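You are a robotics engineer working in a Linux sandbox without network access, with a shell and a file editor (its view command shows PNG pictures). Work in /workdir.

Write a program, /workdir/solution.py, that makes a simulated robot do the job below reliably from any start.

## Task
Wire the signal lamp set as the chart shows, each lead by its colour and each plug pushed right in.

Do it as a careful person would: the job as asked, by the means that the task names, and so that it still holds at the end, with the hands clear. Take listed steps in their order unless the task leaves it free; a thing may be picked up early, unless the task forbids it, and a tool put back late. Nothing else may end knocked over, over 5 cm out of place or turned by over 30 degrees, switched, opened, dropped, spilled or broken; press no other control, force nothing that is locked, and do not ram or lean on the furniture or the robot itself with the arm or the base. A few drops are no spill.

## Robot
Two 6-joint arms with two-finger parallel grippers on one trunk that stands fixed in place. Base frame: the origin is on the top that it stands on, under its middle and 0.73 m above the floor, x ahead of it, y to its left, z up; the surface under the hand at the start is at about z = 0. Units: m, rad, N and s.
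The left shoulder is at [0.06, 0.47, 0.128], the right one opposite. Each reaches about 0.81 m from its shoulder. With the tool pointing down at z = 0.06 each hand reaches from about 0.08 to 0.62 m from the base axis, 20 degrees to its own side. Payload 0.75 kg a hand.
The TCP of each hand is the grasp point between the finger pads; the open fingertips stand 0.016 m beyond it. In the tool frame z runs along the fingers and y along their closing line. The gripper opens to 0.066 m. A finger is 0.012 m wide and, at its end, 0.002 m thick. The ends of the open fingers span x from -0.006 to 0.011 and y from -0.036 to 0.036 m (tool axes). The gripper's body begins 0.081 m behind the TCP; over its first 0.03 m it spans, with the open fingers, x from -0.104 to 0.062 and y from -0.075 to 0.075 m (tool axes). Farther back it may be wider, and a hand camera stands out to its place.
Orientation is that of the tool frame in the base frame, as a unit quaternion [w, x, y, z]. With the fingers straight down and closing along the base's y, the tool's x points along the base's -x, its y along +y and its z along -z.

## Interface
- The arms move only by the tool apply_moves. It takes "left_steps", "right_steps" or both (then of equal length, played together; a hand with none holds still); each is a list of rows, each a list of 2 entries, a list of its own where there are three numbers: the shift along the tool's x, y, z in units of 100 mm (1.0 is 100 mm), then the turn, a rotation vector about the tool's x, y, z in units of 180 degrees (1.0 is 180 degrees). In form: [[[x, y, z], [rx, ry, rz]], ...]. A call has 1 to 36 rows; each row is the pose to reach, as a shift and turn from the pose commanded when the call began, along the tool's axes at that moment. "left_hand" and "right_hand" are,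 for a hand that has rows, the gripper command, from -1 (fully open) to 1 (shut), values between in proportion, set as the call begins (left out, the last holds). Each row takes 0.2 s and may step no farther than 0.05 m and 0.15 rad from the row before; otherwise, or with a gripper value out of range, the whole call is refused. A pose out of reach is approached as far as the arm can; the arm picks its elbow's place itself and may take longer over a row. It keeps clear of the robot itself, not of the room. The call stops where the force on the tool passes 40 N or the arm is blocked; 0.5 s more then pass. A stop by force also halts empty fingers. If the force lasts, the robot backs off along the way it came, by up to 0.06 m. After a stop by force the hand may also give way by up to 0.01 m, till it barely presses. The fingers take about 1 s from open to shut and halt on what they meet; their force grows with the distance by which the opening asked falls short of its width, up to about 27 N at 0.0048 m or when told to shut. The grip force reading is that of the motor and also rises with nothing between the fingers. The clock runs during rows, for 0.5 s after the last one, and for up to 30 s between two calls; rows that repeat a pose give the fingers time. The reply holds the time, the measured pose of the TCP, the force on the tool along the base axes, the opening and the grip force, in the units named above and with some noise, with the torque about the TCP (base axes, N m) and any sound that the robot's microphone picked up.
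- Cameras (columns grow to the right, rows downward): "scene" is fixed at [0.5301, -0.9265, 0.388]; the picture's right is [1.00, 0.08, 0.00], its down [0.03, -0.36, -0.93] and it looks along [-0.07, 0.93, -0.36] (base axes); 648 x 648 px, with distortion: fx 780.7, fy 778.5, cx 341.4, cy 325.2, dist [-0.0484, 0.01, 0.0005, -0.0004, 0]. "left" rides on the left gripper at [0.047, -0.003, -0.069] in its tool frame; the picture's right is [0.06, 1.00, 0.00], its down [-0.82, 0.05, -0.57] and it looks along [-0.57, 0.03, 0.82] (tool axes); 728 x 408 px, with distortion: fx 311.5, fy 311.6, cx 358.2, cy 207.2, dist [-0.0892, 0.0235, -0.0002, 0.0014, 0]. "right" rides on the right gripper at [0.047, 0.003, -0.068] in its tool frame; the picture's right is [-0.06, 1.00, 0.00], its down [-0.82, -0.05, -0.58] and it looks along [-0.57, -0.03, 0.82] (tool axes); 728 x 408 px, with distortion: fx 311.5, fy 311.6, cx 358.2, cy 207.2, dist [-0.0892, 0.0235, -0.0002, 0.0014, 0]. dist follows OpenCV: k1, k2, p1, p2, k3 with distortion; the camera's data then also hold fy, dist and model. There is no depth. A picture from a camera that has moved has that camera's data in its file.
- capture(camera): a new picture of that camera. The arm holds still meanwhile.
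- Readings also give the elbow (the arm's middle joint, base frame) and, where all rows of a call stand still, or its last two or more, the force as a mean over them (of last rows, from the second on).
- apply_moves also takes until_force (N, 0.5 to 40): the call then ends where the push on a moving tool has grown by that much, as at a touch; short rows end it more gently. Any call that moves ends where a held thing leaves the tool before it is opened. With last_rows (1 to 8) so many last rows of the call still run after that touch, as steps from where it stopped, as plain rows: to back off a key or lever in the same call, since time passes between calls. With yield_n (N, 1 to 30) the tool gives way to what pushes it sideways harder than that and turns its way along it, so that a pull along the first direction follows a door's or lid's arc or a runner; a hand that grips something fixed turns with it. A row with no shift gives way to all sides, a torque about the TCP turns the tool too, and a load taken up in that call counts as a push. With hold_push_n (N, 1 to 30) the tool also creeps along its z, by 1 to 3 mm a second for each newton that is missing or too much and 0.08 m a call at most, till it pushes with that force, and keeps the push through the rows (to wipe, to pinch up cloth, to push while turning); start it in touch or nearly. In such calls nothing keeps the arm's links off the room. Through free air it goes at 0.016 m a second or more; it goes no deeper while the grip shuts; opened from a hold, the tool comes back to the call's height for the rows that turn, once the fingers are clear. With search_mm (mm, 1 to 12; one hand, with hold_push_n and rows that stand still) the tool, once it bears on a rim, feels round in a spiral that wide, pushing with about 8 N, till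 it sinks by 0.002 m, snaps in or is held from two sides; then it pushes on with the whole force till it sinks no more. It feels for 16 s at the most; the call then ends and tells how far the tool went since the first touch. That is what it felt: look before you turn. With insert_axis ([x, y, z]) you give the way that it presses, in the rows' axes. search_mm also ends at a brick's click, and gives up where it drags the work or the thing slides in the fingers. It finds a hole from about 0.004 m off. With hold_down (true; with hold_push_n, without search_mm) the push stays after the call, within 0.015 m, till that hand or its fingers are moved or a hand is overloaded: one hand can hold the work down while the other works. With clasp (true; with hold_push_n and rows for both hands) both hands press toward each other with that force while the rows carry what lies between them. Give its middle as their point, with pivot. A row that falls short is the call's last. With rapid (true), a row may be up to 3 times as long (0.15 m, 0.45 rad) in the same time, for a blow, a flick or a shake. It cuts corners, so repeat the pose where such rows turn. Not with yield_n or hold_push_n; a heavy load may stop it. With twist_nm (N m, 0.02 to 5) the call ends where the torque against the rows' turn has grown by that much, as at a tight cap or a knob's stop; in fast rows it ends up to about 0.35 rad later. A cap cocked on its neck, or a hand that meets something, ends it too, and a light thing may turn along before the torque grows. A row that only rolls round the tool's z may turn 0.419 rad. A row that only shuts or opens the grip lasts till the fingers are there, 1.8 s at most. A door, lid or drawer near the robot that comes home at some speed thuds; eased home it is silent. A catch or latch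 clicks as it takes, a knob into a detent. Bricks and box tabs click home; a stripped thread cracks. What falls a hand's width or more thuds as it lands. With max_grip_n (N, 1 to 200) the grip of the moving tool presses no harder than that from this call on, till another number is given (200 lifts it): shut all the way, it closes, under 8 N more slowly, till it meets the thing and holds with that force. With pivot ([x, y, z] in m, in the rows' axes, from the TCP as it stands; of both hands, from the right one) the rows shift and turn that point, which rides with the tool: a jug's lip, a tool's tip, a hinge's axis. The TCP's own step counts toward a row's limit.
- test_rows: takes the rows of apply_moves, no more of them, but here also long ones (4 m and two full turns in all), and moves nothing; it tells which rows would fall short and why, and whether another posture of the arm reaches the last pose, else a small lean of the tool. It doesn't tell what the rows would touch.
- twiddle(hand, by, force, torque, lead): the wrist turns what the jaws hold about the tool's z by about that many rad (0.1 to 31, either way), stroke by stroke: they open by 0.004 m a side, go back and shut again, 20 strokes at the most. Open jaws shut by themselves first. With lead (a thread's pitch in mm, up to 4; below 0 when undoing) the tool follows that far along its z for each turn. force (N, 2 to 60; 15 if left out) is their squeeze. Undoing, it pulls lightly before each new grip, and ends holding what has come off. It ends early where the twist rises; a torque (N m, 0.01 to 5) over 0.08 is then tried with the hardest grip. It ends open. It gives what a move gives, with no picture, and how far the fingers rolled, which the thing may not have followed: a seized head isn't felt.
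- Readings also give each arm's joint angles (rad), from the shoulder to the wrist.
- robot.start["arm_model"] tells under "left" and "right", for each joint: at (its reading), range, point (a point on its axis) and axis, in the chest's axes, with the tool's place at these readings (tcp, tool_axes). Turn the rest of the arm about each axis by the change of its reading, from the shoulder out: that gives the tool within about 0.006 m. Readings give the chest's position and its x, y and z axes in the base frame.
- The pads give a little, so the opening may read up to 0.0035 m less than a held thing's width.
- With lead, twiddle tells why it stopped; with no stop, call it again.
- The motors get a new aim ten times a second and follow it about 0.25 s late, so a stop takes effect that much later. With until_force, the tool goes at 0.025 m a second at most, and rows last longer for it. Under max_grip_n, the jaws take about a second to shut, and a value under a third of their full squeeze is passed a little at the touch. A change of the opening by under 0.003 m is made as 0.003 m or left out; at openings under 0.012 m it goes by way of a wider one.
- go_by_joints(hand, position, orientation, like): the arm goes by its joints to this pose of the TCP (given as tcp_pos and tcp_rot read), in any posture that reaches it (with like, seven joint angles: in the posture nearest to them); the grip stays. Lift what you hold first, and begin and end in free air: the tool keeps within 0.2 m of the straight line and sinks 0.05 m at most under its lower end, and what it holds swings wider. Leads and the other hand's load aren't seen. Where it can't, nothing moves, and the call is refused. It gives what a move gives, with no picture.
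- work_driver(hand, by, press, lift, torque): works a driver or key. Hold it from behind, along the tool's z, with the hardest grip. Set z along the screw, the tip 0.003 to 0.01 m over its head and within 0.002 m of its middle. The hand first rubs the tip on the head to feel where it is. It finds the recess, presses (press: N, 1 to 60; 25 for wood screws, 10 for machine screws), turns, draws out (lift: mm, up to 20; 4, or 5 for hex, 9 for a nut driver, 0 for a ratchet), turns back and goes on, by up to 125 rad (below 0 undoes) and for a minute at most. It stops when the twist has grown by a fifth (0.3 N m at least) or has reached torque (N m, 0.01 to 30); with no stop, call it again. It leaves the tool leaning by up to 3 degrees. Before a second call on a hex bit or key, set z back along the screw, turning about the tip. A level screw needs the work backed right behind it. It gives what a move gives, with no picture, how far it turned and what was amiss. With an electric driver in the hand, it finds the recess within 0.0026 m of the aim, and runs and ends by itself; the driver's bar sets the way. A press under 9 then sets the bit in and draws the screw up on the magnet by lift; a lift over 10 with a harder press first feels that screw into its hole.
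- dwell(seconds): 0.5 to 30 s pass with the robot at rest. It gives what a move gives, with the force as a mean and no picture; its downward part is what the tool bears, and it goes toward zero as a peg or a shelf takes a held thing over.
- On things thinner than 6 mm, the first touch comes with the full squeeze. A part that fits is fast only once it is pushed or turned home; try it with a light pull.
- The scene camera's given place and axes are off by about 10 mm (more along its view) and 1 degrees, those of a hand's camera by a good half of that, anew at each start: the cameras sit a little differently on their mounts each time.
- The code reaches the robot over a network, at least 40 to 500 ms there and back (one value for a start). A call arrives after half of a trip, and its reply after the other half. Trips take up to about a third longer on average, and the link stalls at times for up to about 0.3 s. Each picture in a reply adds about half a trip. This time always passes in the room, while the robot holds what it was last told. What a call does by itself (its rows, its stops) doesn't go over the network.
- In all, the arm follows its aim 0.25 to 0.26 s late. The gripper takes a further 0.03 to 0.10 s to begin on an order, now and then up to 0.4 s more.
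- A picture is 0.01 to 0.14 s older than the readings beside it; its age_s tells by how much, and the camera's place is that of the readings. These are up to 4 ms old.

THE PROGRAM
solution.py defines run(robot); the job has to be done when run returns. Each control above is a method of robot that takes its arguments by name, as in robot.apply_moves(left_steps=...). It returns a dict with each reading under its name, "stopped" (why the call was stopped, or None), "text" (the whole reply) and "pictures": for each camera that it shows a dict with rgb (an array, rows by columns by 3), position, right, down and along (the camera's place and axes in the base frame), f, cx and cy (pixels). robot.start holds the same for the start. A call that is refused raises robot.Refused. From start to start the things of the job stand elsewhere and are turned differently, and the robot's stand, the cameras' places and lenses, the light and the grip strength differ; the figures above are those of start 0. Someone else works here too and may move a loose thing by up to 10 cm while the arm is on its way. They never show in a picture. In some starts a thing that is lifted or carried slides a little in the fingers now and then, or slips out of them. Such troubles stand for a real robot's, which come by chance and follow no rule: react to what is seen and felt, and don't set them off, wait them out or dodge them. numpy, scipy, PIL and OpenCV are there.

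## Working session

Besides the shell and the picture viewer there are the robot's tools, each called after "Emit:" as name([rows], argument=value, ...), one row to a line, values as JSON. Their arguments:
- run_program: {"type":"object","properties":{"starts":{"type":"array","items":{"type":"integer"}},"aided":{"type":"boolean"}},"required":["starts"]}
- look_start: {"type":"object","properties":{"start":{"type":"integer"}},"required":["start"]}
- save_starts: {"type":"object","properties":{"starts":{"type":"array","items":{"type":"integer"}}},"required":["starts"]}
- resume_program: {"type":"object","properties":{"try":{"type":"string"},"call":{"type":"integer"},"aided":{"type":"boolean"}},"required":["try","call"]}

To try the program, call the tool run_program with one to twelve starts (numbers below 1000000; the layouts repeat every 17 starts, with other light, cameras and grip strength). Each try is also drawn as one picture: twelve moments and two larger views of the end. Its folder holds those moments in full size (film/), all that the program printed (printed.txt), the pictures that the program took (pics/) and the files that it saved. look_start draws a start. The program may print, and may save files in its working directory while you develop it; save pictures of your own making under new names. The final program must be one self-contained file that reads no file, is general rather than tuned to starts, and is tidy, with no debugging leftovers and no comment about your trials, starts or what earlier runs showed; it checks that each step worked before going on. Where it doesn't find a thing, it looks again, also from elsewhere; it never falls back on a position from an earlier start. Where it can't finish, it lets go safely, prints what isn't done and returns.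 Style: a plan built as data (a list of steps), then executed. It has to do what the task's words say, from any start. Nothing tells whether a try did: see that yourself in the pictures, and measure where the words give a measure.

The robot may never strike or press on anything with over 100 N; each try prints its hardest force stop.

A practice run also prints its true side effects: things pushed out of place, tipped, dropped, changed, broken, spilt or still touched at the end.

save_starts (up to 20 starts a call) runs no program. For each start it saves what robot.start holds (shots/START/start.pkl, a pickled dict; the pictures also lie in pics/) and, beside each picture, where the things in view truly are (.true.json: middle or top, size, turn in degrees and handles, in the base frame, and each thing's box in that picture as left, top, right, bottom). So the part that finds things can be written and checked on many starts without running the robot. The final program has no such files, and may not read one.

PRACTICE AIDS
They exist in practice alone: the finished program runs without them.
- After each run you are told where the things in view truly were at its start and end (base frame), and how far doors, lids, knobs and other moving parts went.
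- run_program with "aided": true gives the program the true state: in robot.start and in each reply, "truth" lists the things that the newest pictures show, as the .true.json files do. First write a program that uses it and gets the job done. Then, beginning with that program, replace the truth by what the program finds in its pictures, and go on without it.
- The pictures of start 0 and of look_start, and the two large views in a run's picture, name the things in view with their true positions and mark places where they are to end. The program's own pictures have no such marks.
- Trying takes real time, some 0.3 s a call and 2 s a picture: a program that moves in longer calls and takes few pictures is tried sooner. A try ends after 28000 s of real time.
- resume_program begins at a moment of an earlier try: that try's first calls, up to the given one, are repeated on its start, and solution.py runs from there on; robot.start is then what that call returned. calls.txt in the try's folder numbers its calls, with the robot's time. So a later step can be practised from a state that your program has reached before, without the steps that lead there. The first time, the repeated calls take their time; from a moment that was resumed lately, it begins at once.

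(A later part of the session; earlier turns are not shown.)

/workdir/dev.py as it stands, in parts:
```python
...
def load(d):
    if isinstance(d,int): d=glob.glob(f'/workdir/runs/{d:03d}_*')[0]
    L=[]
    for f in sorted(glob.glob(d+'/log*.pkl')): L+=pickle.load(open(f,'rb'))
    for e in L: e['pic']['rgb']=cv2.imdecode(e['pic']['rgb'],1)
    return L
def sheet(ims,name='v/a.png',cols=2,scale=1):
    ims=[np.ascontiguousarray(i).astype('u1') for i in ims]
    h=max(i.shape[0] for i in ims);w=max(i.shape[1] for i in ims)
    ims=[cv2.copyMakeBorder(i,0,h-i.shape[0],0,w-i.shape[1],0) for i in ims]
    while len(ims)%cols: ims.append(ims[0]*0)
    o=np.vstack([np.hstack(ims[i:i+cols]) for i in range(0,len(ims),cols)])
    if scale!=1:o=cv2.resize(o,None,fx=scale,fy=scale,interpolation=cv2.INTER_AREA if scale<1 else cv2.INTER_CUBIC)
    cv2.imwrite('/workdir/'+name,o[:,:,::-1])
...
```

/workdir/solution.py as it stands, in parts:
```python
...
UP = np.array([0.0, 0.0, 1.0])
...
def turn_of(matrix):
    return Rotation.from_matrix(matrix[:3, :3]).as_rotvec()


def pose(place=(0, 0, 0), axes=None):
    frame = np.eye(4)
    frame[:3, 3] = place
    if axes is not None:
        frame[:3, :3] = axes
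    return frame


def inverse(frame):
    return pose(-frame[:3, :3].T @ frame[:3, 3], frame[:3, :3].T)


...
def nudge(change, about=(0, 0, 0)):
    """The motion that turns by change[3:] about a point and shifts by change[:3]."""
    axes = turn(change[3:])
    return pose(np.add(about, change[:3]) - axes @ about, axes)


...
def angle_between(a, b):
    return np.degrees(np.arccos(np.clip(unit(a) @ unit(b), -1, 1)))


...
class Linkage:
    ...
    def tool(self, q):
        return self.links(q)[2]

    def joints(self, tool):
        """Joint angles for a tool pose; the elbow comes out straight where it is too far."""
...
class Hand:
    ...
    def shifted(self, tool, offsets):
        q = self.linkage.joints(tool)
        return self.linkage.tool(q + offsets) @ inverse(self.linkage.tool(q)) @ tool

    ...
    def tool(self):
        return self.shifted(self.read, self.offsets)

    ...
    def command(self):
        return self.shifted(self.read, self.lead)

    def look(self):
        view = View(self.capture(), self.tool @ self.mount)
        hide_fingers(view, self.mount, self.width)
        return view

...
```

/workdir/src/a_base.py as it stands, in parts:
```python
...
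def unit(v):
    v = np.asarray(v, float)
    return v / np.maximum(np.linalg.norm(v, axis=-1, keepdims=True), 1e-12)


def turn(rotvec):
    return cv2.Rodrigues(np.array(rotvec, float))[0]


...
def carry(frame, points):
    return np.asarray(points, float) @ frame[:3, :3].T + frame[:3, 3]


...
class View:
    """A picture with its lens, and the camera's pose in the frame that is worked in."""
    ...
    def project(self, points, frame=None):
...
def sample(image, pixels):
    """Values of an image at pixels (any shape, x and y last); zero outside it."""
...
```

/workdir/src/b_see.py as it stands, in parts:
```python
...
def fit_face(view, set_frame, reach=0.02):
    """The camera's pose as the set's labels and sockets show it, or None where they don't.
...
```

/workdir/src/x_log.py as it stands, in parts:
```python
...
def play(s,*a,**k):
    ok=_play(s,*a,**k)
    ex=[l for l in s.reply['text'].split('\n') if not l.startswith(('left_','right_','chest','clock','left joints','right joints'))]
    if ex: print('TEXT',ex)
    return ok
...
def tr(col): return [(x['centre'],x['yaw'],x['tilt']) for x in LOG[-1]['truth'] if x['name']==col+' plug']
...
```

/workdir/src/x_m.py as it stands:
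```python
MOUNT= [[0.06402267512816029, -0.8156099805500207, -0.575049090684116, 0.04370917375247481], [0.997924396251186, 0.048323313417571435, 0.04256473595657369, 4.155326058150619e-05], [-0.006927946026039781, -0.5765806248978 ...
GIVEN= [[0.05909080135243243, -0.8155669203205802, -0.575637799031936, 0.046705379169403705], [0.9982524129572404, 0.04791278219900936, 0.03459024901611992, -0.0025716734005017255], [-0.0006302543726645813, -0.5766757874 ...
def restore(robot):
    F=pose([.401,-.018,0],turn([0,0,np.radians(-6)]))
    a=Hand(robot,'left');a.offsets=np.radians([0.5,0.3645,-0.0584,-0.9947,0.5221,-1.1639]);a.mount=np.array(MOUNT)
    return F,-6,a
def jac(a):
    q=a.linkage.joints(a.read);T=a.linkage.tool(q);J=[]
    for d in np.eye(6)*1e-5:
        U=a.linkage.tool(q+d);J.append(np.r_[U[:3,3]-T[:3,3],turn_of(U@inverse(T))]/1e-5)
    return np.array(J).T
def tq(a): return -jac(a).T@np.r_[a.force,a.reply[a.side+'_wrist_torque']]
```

Emit:
resume_program(try="012_start1", call=71, aided=true)

```text
start 1: the program ran to its end; ended at 160 s after 21 calls; force stops 0; side effects: sg yellow lead a is still touched; sg yellow lead is still touched; picture: runs/013_start1/film.png
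truly, at the start (base frame, m): red lead middle [0.382, -0.283, 0.012]; red plug middle [0.493, -0.322, 0.015], turned 84.0 degrees; red plug middle [0.499, -0.267, 0.015], turned 84.0 degrees; yellow lead middle [0.468, 0.352, 0.012]; yellow plug middle [0.579, 0.312, 0.015], turned 84.0 degrees; yellow plug middle [0.585, 0.368, 0.015], turned 84.0 degrees; blue lead middle [0.395, -0.395, 0.012]; blue plug middle [0.507, -0.434, 0.015], turned 84.0 degrees; blue plug middle [0.512, -0.379, 0.015], turned 84.0 degrees; black lead middle [0.432, 0.245, 0.012]; black plug middle [0.543, 0.205, 0.015], turned 84.0 degrees; black plug middle [0.549, 0.261, 0.015], turned 84.0 degrees; signal lamp set middle [0.401, -0.018, 0.049], turned 84.0 degrees; wiring chart middle [0.158, -0.084, 0.133], turned 86.0 degrees; signal project board middle [0.485, -0.027, 0.005], turned 84.0 degrees
truly, at the end (base frame, m): red lead middle [0.382, -0.283, 0.012]; red plug middle [0.493, -0.322, 0.015], turned 84.0 degrees; red plug middle [0.499, -0.267, 0.015], turned 84.0 degrees; yellow lead middle [0.46, 0.213, 0.04]; yellow plug middle [0.459, 0.151, 0.05], turned -128.0 degrees; yellow plug middle [0.575, 0.343, 0.015], turned 142.0 degrees; blue lead middle [0.395, -0.395, 0.012]; blue plug middle [0.507, -0.434, 0.015], turned 84.0 degrees; blue plug middle [0.512, -0.379, 0.015], turned 84.0 degrees; black lead middle [0.431, 0.245, 0.012]; black plug middle [0.543, 0.205, 0.015], turned 84.0 degrees; black plug middle [0.549, 0.261, 0.015], turned 84.0 degrees; signal lamp set middle [0.396, -0.016, 0.049], turned 86.0 degrees; signal project board middle [0.485, -0.027, 0.005], turned 84.0 degrees; wiring chart middle [0.158, -0.084, 0.133], turned 86.0 degrees
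relax tool [0.4636 0.1508 0.0587] lead [ 0. -0. -0. -0.  0.  0.] F [ 7.  -4.4  9.5] w 0.0109 30.9 130.8 tilt 34.2
open tool [0.4666 0.1558 0.0587] lead [-0.6 -0.2 -0.4 -0.5  0.4  0.4] F [ 7.2 -3.5 10.5] w 0.0247 0.0 132.2 tilt 34.3
up tool [0.4668 0.1549 0.0669] lead [ 0.4  1.3 -0.4 -0.5 -0.7  0.5] F [-0.1 -0.5 -2.9] w 0.025 0.1 136.1 tilt 28.4
shut tool [0.4643 0.1507 0.0673] lead [ 0.8  0.7 -0.4  0.  -0.3  0.5] F [-2.5 -0.8  1.4] w 0.0109 30.9 137.5 tilt 28.6
([0.468, 0.147, 0.05], -129.0, 1)
TEXT ['heard: snap']
push9 tool [0.4642 0.1506 0.0668] lead [ 0.2 -0.2 -3.1  1.   4.4 -0.5] F [-0.1 -1.3  8.3] w 0.0109 30.7 144.2 tilt 31.5
([0.468, 0.146, 0.05], -129.0, 1)
relax tool [0.4641 0.1507 0.0668] lead [ 0.2 -0.2 -0.6  0.4  0.5 -0.8] F [ 4.3 -4.9  2.9] w 0.0109 31.5 147.9 tilt 31.5
pull tool [0.4633 0.1508 0.0669] lead [ 0.2  0.2 -0.9  0.3  1.1 -0.5] F [ 6.5 -4.8 -0.1] w 0.0109 31.0 149.3 tilt 31.4
([0.468, 0.147, 0.05], -129.0, 0)
pull tool [0.4616 0.1519 0.0669] lead [ 0.2  0.5 -1.   0.4  0.7 -0.4] F [ 6.1 -5.5 -0.6] w 0.0109 30.9 151.5 tilt 30.8
([0.466, 0.148, 0.05], -129.0, 1)
pull tool [0.4595 0.1531 0.067 ] lead [ 0.2  0.8 -0.7  0.3  0.1 -0.5] F [ 3.8 -4.7 -0.6] w 0.0109 30.9 153.9 tilt 29.9
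([0.464, 0.149, 0.05], -129.0, 1)
pull tool [0.4575 0.1538 0.0669] lead [ 0.3  1.1 -0.8  0.3  0.1 -0.4] F [ 3.1 -5.  -1.7] w 0.0109 31.2 156.2 tilt 29.2
([0.462, 0.15, 0.05], -129.0, 1)
pull tool [0.4545 0.1551 0.0672] lead [ 0.4  0.9 -0.9  0.1 -0.2 -0. ] F [ 3.3 -4.  -4.1] w 0.0109 30.9 158.5 tilt 28.4
([0.459, 0.151, 0.05], -128.0, 1)
```

```bash
cd /workdir; cat > src/x_exp6.py <<'E'
def main(robot):
    F,yaw,a=restore(robot)
    K=np.array([120,500,450,25,70,12.]);D=[]
    q0=a.linkage.joints(a.read);C=C0=a.read.copy();y=C[:3,1];x=np.cross(y,UP)
    for f in [(0,0,0),(0,0,4),(0,0,8),(0,0,12),(0,0,16),(0,0,20),(0,0,24),(0,0,28),(4,0,24),(-4,0,24),(0,0,24),(0,5,24),(0,-5,24),(0,0,24),(0,0,16),(0,0,8),(0,0,0)]:
        W=f[0]*x+f[1]*y-f[2]*UP
        N=a.shifted(pose([0,0,a.read[2,3]-C0[2,3]]-x*.002)@C0,jac(a)[:3].T@W/K);S=inverse(C)@N;C=N
        a.play([a.command@nudge(np.r_[S[:3,3],turn_of(S)]*k/4) for k in (1,2,3,4,4,4)])
        s=a.linkage.joints(C)-a.linkage.joints(a.read);D.append((s,tq(a)))
        print(f,np.degrees(s).round(2),tq(a).round(2),'F',(-np.array([x,y,-UP])@a.force).round(1),(np.array([x,y,UP])@(a.read-C0)[:3,3]*1e3).round(1),round(angle_between(a.tool[:3,2],-UP),1))
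    for j in range(6):print(j,np.polyfit([d[1][j] for d in D],[d[0][j] for d in D],1)**[-1,1])
    a.look();print(tr('yellow')[0])
E
cat src/[a-d]_*.py src/x_log.py src/x_m.py src/x_exp6.py > solution.py
```

```text
(no output)
```

Emit:
resume_program(try="009_start1", call=66, aided=true)

```text
start 1: the program ran to its end; ended at 153 s after 19 calls; force stops 0; side effects: sg yellow lead a is still touched; sg yellow lead is still touched; picture: runs/014_start1/film.png
truly, at the start (base frame, m): red lead middle [0.382, -0.283, 0.012]; red plug middle [0.493, -0.322, 0.015], turned 84.0 degrees; red plug middle [0.499, -0.267, 0.015], turned 84.0 degrees; yellow lead middle [0.468, 0.352, 0.012]; yellow plug middle [0.579, 0.312, 0.015], turned 84.0 degrees; yellow plug middle [0.585, 0.368, 0.015], turned 84.0 degrees; blue lead middle [0.395, -0.395, 0.012]; blue plug middle [0.507, -0.434, 0.015], turned 84.0 degrees; blue plug middle [0.512, -0.379, 0.015], turned 84.0 degrees; black lead middle [0.432, 0.245, 0.012]; black plug middle [0.543, 0.205, 0.015], turned 84.0 degrees; black plug middle [0.549, 0.261, 0.015], turned 84.0 degrees; signal lamp set middle [0.401, -0.018, 0.049], turned 84.0 degrees; wiring chart middle [0.158, -0.084, 0.133], turned 86.0 degrees; signal project board middle [0.485, -0.027, 0.005], turned 84.0 degrees
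truly, at the end (base frame, m): red lead middle [0.382, -0.283, 0.012]; red plug middle [0.493, -0.322, 0.015], turned 84.0 degrees; red plug middle [0.499, -0.267, 0.015], turned 84.0 degrees; yellow lead middle [0.465, 0.21, 0.04]; yellow plug middle [0.467, 0.147, 0.053], turned -128.0 degrees; yellow plug middle [0.576, 0.343, 0.015], turned 145.0 degrees; blue lead middle [0.395, -0.395, 0.012]; blue plug middle [0.507, -0.434, 0.015], turned 84.0 degrees; blue plug middle [0.512, -0.379, 0.015], turned 84.0 degrees; black lead middle [0.431, 0.245, 0.012]; black plug middle [0.543, 0.205, 0.015], turned 84.0 degrees; black plug middle [0.549, 0.261, 0.015], turned 84.0 degrees; signal lamp set middle [0.4, -0.018, 0.049], turned 84.0 degrees; signal project board middle [0.485, -0.027, 0.005], turned 84.0 degrees; wiring chart middle [0.158, -0.084, 0.133], turned 86.0 degrees
(0, 0, 0) [0.   0.25 0.31 0.06 0.17 0.  ] [ 0.12 -1.52  1.82  0.02  0.67  0.02] F [-2.8  0.1  2.8] [0. 0. 0.] 30.9
(0, 0, 4) [ 0.01 -0.03  0.37  0.04  0.69  0.02] [ 0.06 -1.37  1.52 -0.    0.66 -0.  ] F [-1.9 -0.   2.2] [-0.1 -0.1  0. ] 31.0
(0, 0, 8) [-0.03 -0.28  0.54  0.2   1.04 -0.05] [ 0.15 -2.85  2.76 -0.    1.1  -0.04] F [-2.6 -0.1  4.9] [-0.1  0.   0. ] 31.0
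(0, 0, 12) [ 0.02 -0.53  0.7  -0.02  1.38  0.04] [-0.23 -2.64  3.42 -0.05  1.67 -0.03] F [-5.1 -0.9  3.7] [-0.2 -0.1  0. ] 31.0
(0, 0, 16) [ 0.08 -0.75  0.87 -0.21  1.58  0.06] [-0.22 -3.01  4.07 -0.06  1.91 -0.02] F [-6.6 -0.9  4.4] [-0.7 -0.4 -0.5] 30.9
(0, 0, 20) [ 0.08 -0.97  1.12 -0.11  1.41  0.09] [-0.11 -3.71  4.74 -0.04  2.17 -0.03] F [-7.3 -0.9  5.6] [-1.9 -0.6 -1.7] 30.4
(0, 0, 24) [-0.01 -1.26  1.1   0.28  1.62 -0.2 ] [-0.1  -4.12  4.59  0.01  2.    0.02] F [-5.8 -0.6  6.6] [-3.2 -0.6 -3.7] 30.2
(0, 0, 28) [ 0.04 -1.59  1.42  0.14  1.65 -0.1 ] [-0.02 -5.96  5.71  0.03  2.25  0.03] F [-5.3 -0.6 10.3] [-3.2 -0.8 -4.5] 30.1
(4, 0, 24) [ 0.01 -1.32  1.2   0.02  0.5  -0.17] [ 0.35 -5.17  4.29  0.07  1.41  0.01] F [-2.5  0.3  9.7] [-3.2 -0.8 -4.9] 30.0
(-4, 0, 24) [ 0.13 -1.46  1.35 -0.16  1.91 -0.06] [-0.09 -6.3   6.82  0.03  2.79  0.02] F [-8.4 -1.  10.6] [-3.3 -0.7 -5.3] 30.2
(0, 0, 24) [ 0.01 -1.48  1.19  0.13  1.3  -0.16] [-0.14 -5.54  4.94 -0.02  1.9   0.02] F [-3.6 -0.7  9.7] [-3.4 -0.6 -5.3] 30.2
(0, 5, 24) [ 1.41 -1.42  1.26  0.38  1.09  0.02] [ 1.89 -5.77  5.33  0.42  1.88  0.01] F [-4.9  2.9 10.6] [-3.4 -0.7 -5.4] 30.1
(0, -5, 24) [-1.18 -1.47  1.19 -1.2   1.36  0.31] [-1.73 -6.66  5.89 -0.48  2.   -0.1 ] F [-4.4 -4.  12.4] [-3.4 -0.6 -5.6] 30.2
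(0, 0, 24) [-0.03 -1.49  1.17  0.3   1.3  -0.23] [ 0.31 -5.85  5.2   0.1   1.98  0.05] F [-3.8  0.2 10.3] [-3.4 -0.5 -5.6] 30.2
(0, 0, 16) [ 0.05 -1.03  0.79 -0.04  0.65  0.08] [ 0.71 -4.9   3.59  0.14  1.16  0.  ] F [-0.6  1.   9.2] [-3.5 -0.6 -5.6] 30.2
(0, 0, 8) [ 0.04 -0.54  0.45 -0.04 -0.02  0.06] [ 0.54 -3.4   2.22  0.12  0.55  0.02] F [0.3 0.9 6.8] [-3.4 -0.5 -5.6] 30.2
(0, 0, 0) [ 0.09 -0.05  0.1  -0.19 -0.61 -0.06] [ 0.49 -1.28  0.3   0.13 -0.23  0.02] F [1.8 0.9 3.2] [-3.1 -0.7 -5.6] 30.2
0 [95.9437 -0.0005]
1 [178.9089   0.0072]
2 [254.219   0.   ]
3 [35.5304 -0.0011]
4 [68.9087 -0.0046]
5 [-19.6374  -0.0003]
([0.467, 0.147, 0.053], -128.0, 2)
```

```bash
cd /workdir
python - <<'E'
import json,glob,pickle,numpy as np
for s in range(17):
    T={}
    for f in glob.glob(f'shots/{s}/pics/*.true.json'):
        for t in json.load(open(f))['things']: T[t['name']]=t
    S=pickle.load(open(f'shots/{s}/start.pkl','rb'))
    a,c=T['signal lamp set'],T['wiring chart']
    print(s,a['centre'][:2],a['yaw']-90,'chart',c['centre'][:2],c['yaw']-90,'cam',np.round(S['pictures']['scene']['position'],2),'L',np.round(S['left_tcp_pos'],2),'R',np.round(S['right_tcp_pos'],2),[n for n in T if not any(w in n for w in('plug','lead','signal','chart'))])
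E
python -c "
from dev import *
sheet([pickle.load(open(f'shots/{s}/start.pkl','rb'))['pictures']['scene']['rgb'] for s in range(17)],cols=6,scale=.42)"
```

```text
0 [0.403, -0.046] -9.0 chart [0.16, -0.029] -9.0 cam [ 0.53 -0.93  0.39] L [0.33 0.12 0.26] R [ 0.31 -0.17  0.26] []
1 [0.401, -0.018] -6.0 chart [0.158, -0.084] -4.0 cam [0.86 0.35 0.93] L [0.33 0.11 0.23] R [ 0.32 -0.16  0.27] []
2 [0.398, 0.109] 6.0 chart [0.156, 0.149] 2.0 cam [ 0.93 -0.63  0.47] L [0.42 0.33 0.23] R [ 0.35 -0.06  0.23] []
3 [0.436, 0.04] 8.0 chart [0.17, 0.117] 1.0 cam [0.68 0.91 0.41] L [0.39 0.28 0.23] R [ 0.35 -0.69  0.27] []
4 [0.419, 0.024] 0.0 chart [0.161, 0.072] -2.0 cam [0.77 0.84 0.43] L [0.33 0.13 0.27] R [ 0.33 -0.13  0.23] []
5 [0.458, -0.033] 9.0 chart [0.211, -0.088] -1.0 cam [1.11 0.46 0.78] L [0.32 0.15 0.26] R [ 0.31 -0.73  0.28] []
6 [0.429, -0.056] -4.0 chart [0.176, -0.018] 0.0 cam [0.85 1.09 0.54] L [0.35 0.07 0.25] R [ 0.36 -0.22  0.23] []
7 [0.423, 0.046] 10.0 chart [0.164, 0.09] 12.0 cam [0.87 0.74 0.71] L [0.33 0.13 0.23] R [ 0.34 -0.7   0.22] []
8 [0.421, -0.012] -12.0 chart [0.178, 0.059] -11.0 cam [ 0.77 -0.85  0.47] L [0.34 0.7  0.22] R [ 0.32 -0.15  0.23] []
9 [0.427, 0.017] 0.0 chart [0.168, -0.083] 1.0 cam [0.76 0.85 0.41] L [0.34 0.11 0.23] R [ 0.36 -0.21  0.23] []
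10 [0.45, -0.049] 0.0 chart [0.179, -0.038] -3.0 cam [0.9  1.03 0.66] L [0.34 0.09 0.23] R [ 0.32 -0.14  0.23] []
11 [0.452, 0.043] -7.0 chart [0.207, -0.028] -8.0 cam [0.94 0.79 0.41] L [0.36 0.21 0.23] R [ 0.32 -0.14  0.23] []
12 [0.417, -0.027] -8.0 chart [0.188, 0.08] -11.0 cam [0.84 0.71 0.56] L [0.33 0.13 0.23] R [ 0.3  -0.18  0.27] []
13 [0.442, 0.02] 5.0 chart [0.173, -0.033] 8.0 cam [0.57 0.9  0.36] L [0.32 0.16 0.23] R [ 0.33 -0.71  0.22] []
14 [0.432, -0.022] -3.0 chart [0.189, -0.049] -1.0 cam [0.83 0.67 0.65] L [0.33 0.13 0.23] R [ 0.33 -0.12  0.23] []
15 [0.415, -0.063] -1.0 chart [0.17, 0.049] 1.0 cam [0.62 0.79 0.4 ] L [0.34 0.1  0.23] R [ 0.32 -0.16  0.25] []
16 [0.403, -0.019] 4.0 chart [0.18, 0.005] 5.0 cam [ 0.84 -0.75  0.54] L [0.34 0.1  0.23] R [ 0.31 -0.17  0.23] []
```

View /workdir/v/a.png

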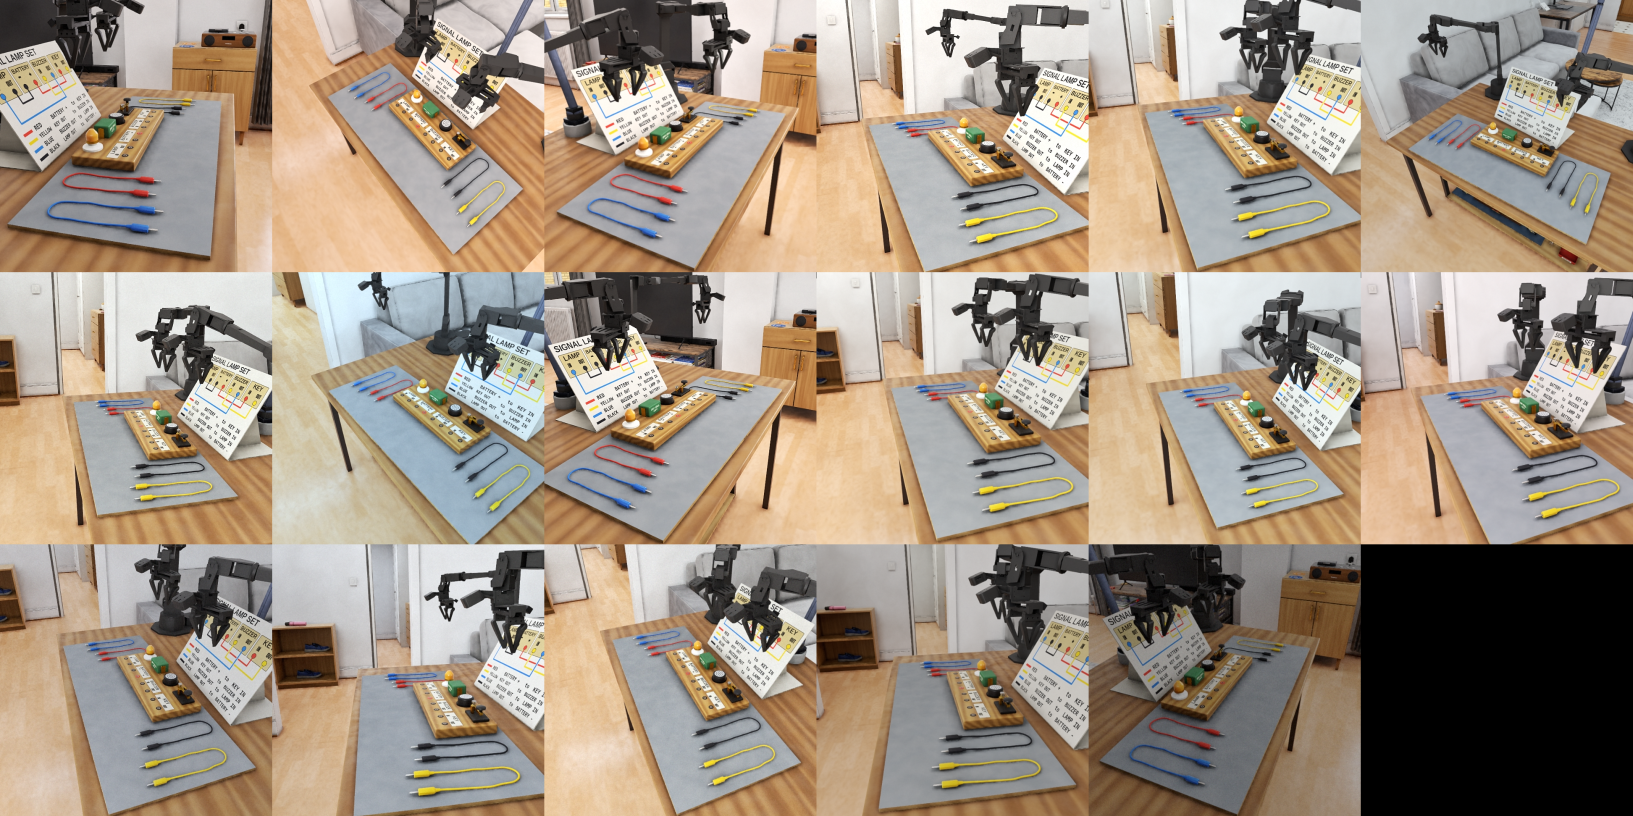

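```bash
cd /workdir; cat t_face.py; cat src/x_exp2.py | head -34; python -c "
from dev import *
ims=[]
for s in (1,3,7,16):
    L=load(f'runs/003_start{s}');print(len(L),[e['cam'][0] for e in L],L[3].keys())
    ims+=[e['pic']['rgb'] for e in L if e['cam']=='right'][2::2][:6]
sheet(ims,cols=4,scale=.5)"
```

```text
from dev import *
import time
D=[];ims=[]
for st in(1,3,7,16):
    L=load(f'runs/003_start{st}')
    T=json.load(open(f'shots/{st}/pics/000_scene.true.json'))['things']
    c=[x for x in T if x['name']=='signal lamp set'][0]['centre']
    b=np.mean([x['centre'] for x in T if x['name']=='blue plug'],0);y=np.mean([x['centre'] for x in T if x['name']=='yellow plug'],0)
    yaw=np.arctan2(*(y-b)[[1,0]])-np.pi/2-0.005/0.75
    F=pose([*c[:2],0],turn([0,0,yaw]))
    for h in('left','right'):
        E=[e for e in L if e['cam']==h]
        t=time.time();M,q=fit_mount(View(E[0]['pic']),E[0]['given'],E[0]['width']);print(st,h,(inverse(E[0]['given'])@M)[:3,3]*1e3,q,time.time()-t)
        for e in E[3:]:
            rd=camera_pose(e['pic'])@inverse(e['given'])
            v=View(e['pic'],rd@M);hide_fingers(v,M,e['width']);v.quality=None
            t=time.time();C=fit_face(v,F,.03)
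            if C is None: print('fail',v.quality);continue
            tr=C@inverse(M)
            if st in(1,16):print(v.quality,(tr[:3,3]-rd[:3,3]).round(4)*1e3,np.degrees(turn_of(tr@inverse(rd))).round(1),(rd[:3,3]-e['read'][:3,3]).round(4)*1e3,round(time.time()-t,1))
            D.append((st,h,rd,tr,e['force'],e['cmd'],e['read'],e['q']))
            im=v.rgb.copy();im[v.clear<.5,0]+=50;im=im.clip(0,255).astype('u1')
            for p in v.project(carry(F,FACE_EDGES[0]),C):cv2.circle(im,tuple(p.clip(-9,999).round().astype(int)),1,(0,255,0),-1)
            ims.append(im[:260])
pickle.dump(D,open('face.pkl','wb'))
sheet(ims[-10:-4])
def main(robot):
    F,yaw=setframe(robot)
    A={s:Hand(robot,s) for s in('left','right')}
    A['right'].go(pose([0.38,-0.42,0.25],aim(0,0)))
    a=A['left'];a.go(pose([0.42,0.3,0.22],aim(0,0)));a.calib(F)
    m=carry(F,[.141,.347,.015]);R=aim(yaw,33,180)
    a.to(pose(m+[-.05,0,.15],aim(yaw,20)))
    a.to(put(PAD,m+[-.02,0,.1],R))
    a.to(put(PAD,m+[0,0,.03],R),grip=.036)
    for dz in(.03,.012):
        a.to(put(PAD,m+[0,0,dz],R));a.settle(put(PAD,m+[0,0,dz],R))
        P=find_plugs(a.view('pre'),'yellow',np.array([0,0,.015]),slack=.004);P.sort(key=lambda p:np.linalg.norm(p.middle-m));p=P[0];m=p.middle
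        print('plug',p.middle,p.axis,p.score,tr('yellow'))
    g=p.at(.034)
    a.to(put(PAD,g+[0,0,.008],R));st(a,'above')
    for k in range(8):
        a.play([pose([0,0,-.002])@a.cmd]*2);st(a,'down')
    a.play([pose([0,0,.003])@a.cmd]*2);st(a,'up')
    a.view('down')
    a.grip(0);st(a,'shut');a.view('shut');print(tr('yellow'))
    a.to(put(PAD,g+[0,0,.1],R));st(a,'lift');a.view('lift');print(tr('yellow'));a.look('s','scene')
    spot=carry(F,[.17,.22,0])
    R=aim(-25,57);a.to(put(PAD,spot+[0,0,.11],R));a.view('rolled');print(tr('yellow'));a.look('s','scene')
    a.to(put(PAD,spot+[0,0,.055],R));st(a,'hover')
    a.to(put(PAD,spot+[0,0,.03],R),until_force=4);st(a,'plant');a.view('plant');print(tr('yellow'));a.look('s','scene')
    a.play([a.cmd]*2);st(a,'hold')
    piv=carry(a.cmd,PAD);y=a.tool[:3,1]
    a.play([nudge([0,0,-.001,*(y*np.radians(27)*k/9)],piv)@a.cmd for k in range(1,10)],max_grip_n=10);st(a,'swung');a.view('swung');print(tr('yellow'));a.look('s','scene')
    a.grip(0,max_grip_n=200)
    a.go(pose([0,0,.06])@a.cmd);st(a,'up');a.view('up');print(tr('yellow'))
    sk=carry(F,SOCKETS[7]);R=aim(-40,30)
    a.to(put(PAD,sk+[0,0,.06],R));a.view('sock');print(tr('yellow'),sk)
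    a.to(put(PAD,sk+[0,0,.042],R));a.settle(put(PAD,sk+[0,0,.042],R));a.view('sock');print(tr('yellow'),sk);a.look('s','scene')
29 ['l', 'l', 'l', 'l', 'l', 'l', 'l', 'l', 'l', 'l', 'l', 'l', 'l', 'l', 'r', 'r', 'r', 'r', 'r', 'r', 'r', 'r', 'r', 'r', 'r', 'r', 'r', 'r', 'r'] dict_keys(['tag', 'cam', 'pic', 'read', 'cmd', 'width', 'force', 'q', 'truth', 'given'])
26 ['l', 'l', 'l', 'l', 'l', 'l', 'l', 'l', 'l', 'l', 'l', 'l', 'l', 'l', 'l', 'r', 'r', 'r', 'r', 'r', 'r', 'r', 'r', 'r', 'r', 'r'] dict_keys(['tag', 'cam', 'pic', 'read', 'cmd', 'width', 'force', 'q', 'truth', 'given'])
26 ['l', 'l', 'l', 'l', 'l', 'l', 'l', 'l', 'l', 'l', 'l', 'l', 'l', 'l', 'l', 'r', 'r', 'r', 'r', 'r', 'r', 'r', 'r', 'r', 'r', 'r'] dict_keys(['tag', 'cam', 'pic', 'read', 'cmd', 'width', 'force', 'q', 'truth', 'given'])
30 ['l', 'l', 'l', 'l', 'l', 'l', 'l', 'l', 'l', 'l', 'l', 'l', 'l', 'l', 'l', 'r', 'r', 'r', 'r', 'r', 'r', 'r', 'r', 'r', 'r', 'r', 'r', 'r', 'r', 'r'] dict_keys(['tag', 'cam', 'pic', 'read', 'cmd', 'width', 'force', 'q', 'truth', 'given'])
```

View /workdir/v/a.png

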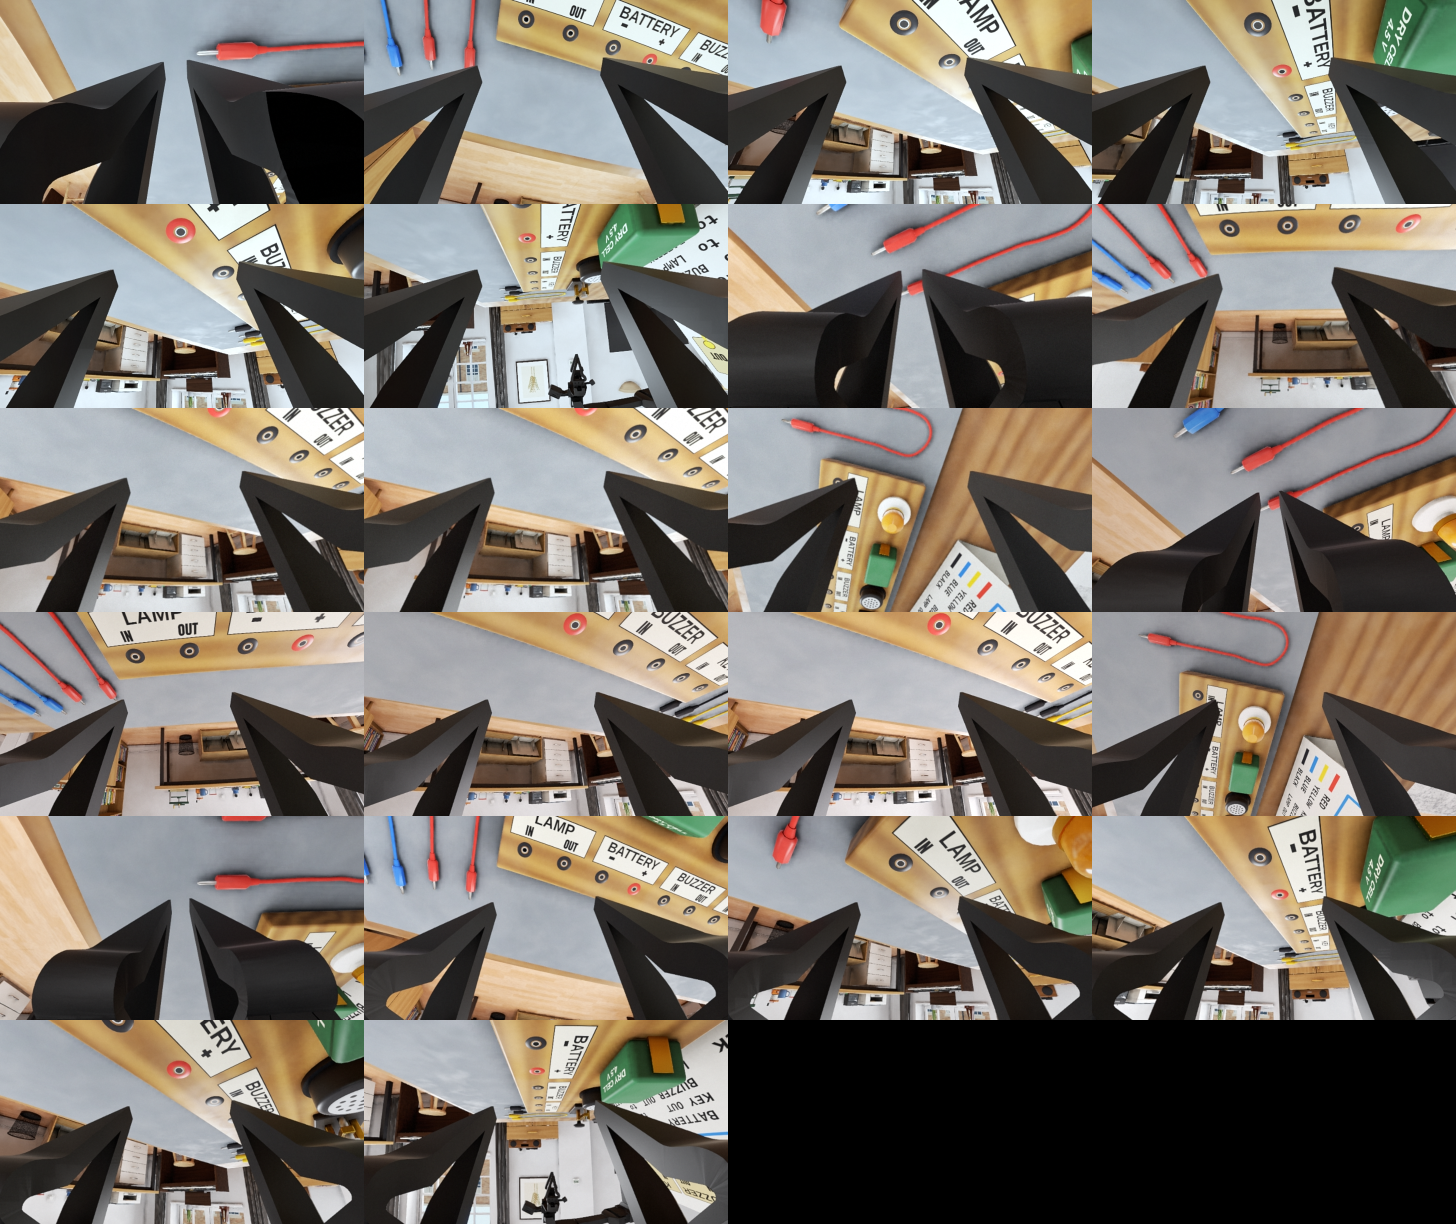

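```bash
cd /workdir; cat >> dev.py <<'E'
def things(s):
    T={}
    for f in glob.glob(f'/workdir/shots/{s%17}/pics/*.true.json'):
        for t in json.load(open(f))['things']: T[t['name']]=t
    return T
def frame_of(t): return pose([*t['centre'][:2],0],turn([0,0,np.radians(t['yaw']-90)]))
def shot(s): return pickle.load(open(f'/workdir/shots/{s}/start.pkl','rb'))
E
python -c "
from dev import *
ims=[]
for s in (5,10,16,7):
    v=View(shot(s)['pictures']['scene']);C=frame_of(things(s)['wiring chart'])
    u,w=np.meshgrid(np.arange(-.25,.25,.0007),np.arange(.32,-.03,-.0007));a=np.radians(20)
    P=np.stack([.0965-w*np.sin(a),u,w*np.cos(a)],-1)
    ims.append(sample(v.rgb,v.project(carry(C,P))))
sheet(ims)"
```

```text
(no output)
```

View /workdir/v/a.png

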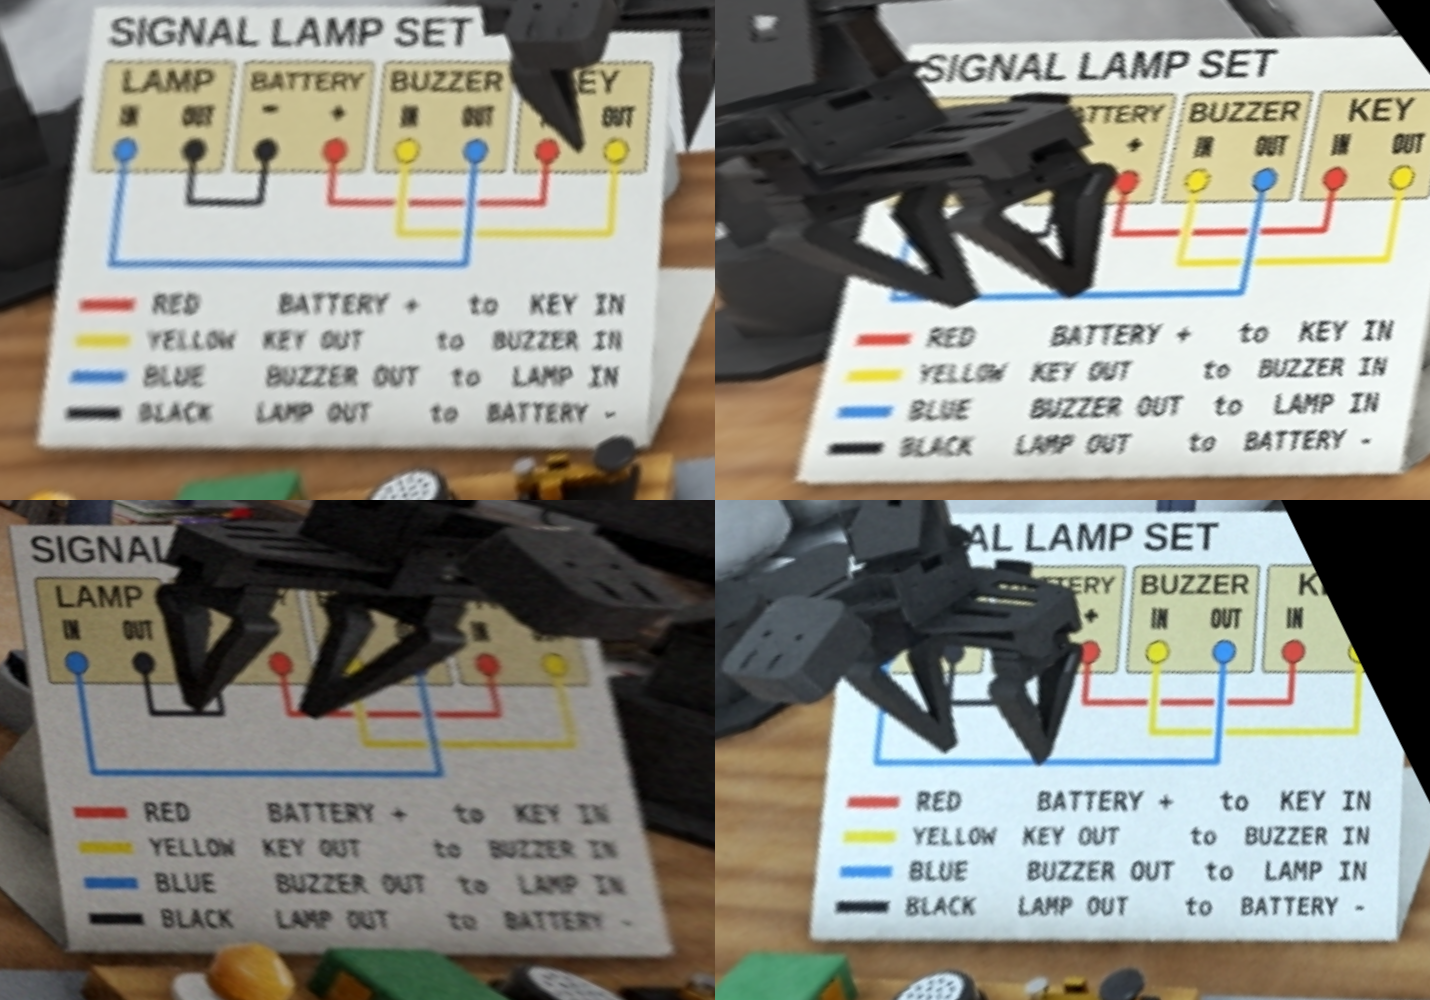

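```bash
cd /workdir; python -c "
from dev import *
L=load(8);ims=[]
for e,t in ((L[1],0),(L[4],4),(L[5],5),(load(11)[-1],1),(load(9)[-1],2)):
    v=View(e['pic'],e['tool']@e['mount']);c=np.array([x['centre'] for x in e['truth'] if x['name']=='yellow plug'][0])
    y=e['tool'][:3,1];x=unit(np.cross(y,UP));y=np.cross(UP,x);ax=unit(UP+np.tan(np.radians(t))*x)
    if len(ims)>2:
        F=pose([.401,-.018,-.002],turn([0,0,np.radians(-6)]));v.frame=fit_face(v,F,.01)
    else: c=carry(e['tool'],[.0025,0,.011])
    u,w=np.meshgrid(np.arange(-.014,.014,.0001),np.arange(.04,-.04,-.0001))
    im=sample(v.rgb,v.project(c+u[...,None]*y+w[...,None]*ax))
    im[::10,:10]=0;im[::50,:25]=0;im[::100,:]=255
    ims.append(im)
sheet(ims,cols=5)"
```

```text
Traceback (most recent call last):
  File "<string>", line 11, in <module>
    im=sample(v.rgb,v.project(c+u[...,None]*y+w[...,None]*ax))
                    ~~~~~~~~~^^^^^^^^^^^^^^^^^^^^^^^^^^^^^^^^
  File "<string>", line 137, in project
  File "<string>", line 34, in inverse
TypeError: 'NoneType' object is not subscriptable
```

View /workdir/v/a.png

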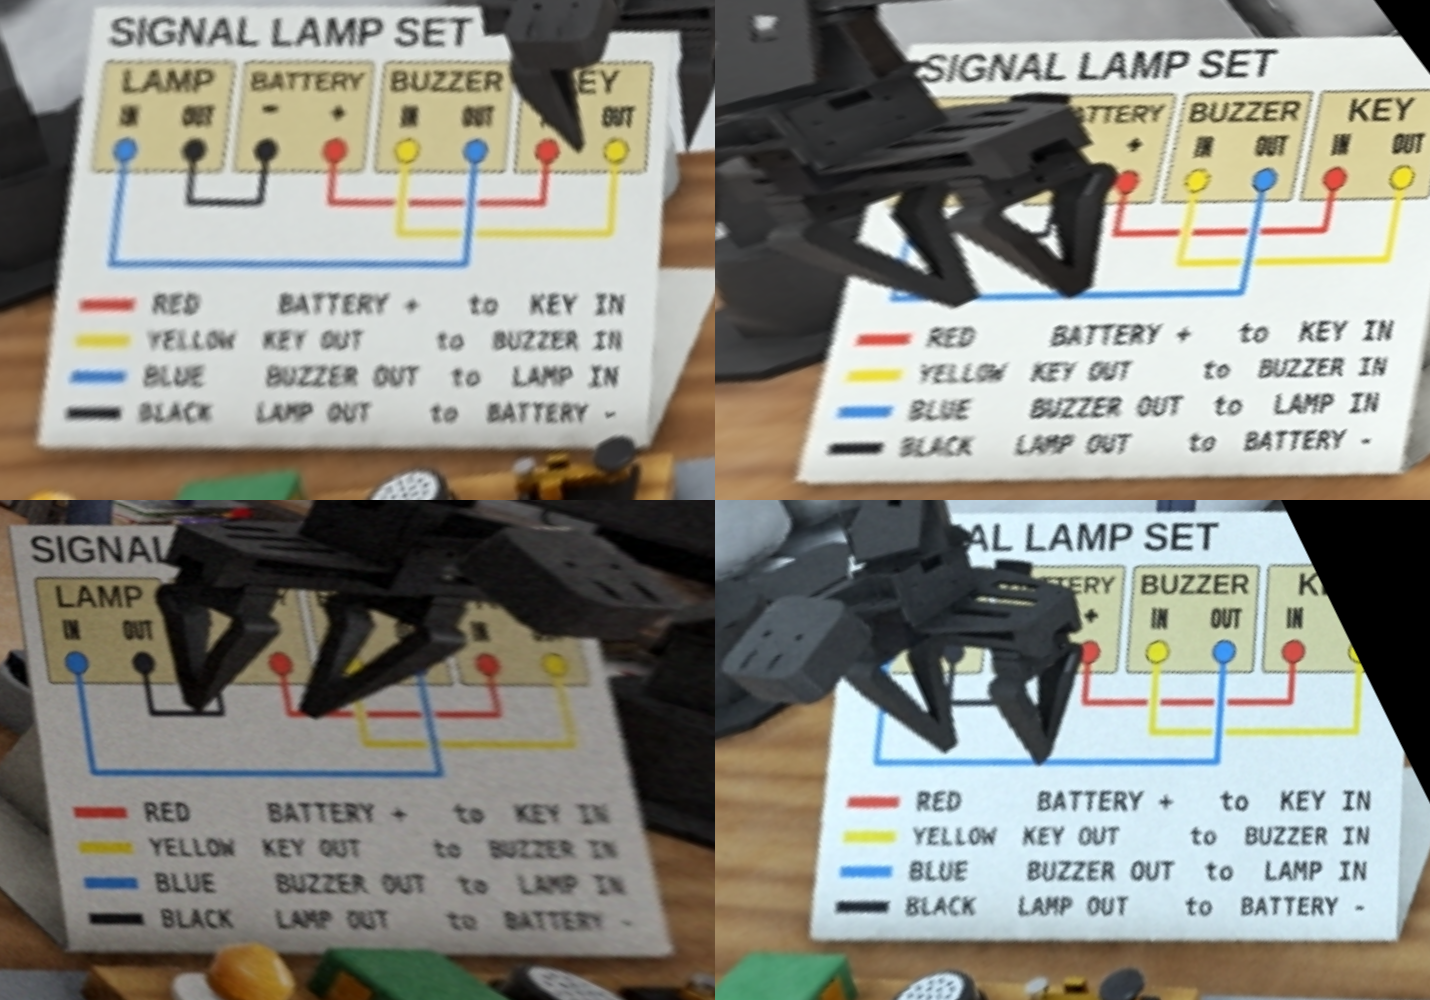

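```bash
cd /workdir; rm v/a.png; python -c "
from dev import *
L=load(8);ims=[]
for e,t in ((L[1],0),(L[4],4),(L[5],5)):
    v=View(e['pic'],e['tool']@e['mount'])
    y=e['tool'][:3,1];x=unit(np.cross(y,UP));y=np.cross(UP,x);ax=unit(UP+np.tan(np.radians(t))*x)
    c=carry(e['tool'],[.0025,0,.011])
    u,w=np.meshgrid(np.arange(-.011,.011,.0001),np.arange(.035,-.04,-.0001))
    im=sample(v.rgb,v.project(c+u[...,None]*y+w[...,None]*ax))
    im[::10,:10]=0;im[::50,:25]=0;im[50::100,:]=255
    ims.append(im)
sheet(ims,cols=3)"
```

```text
(no output)
```

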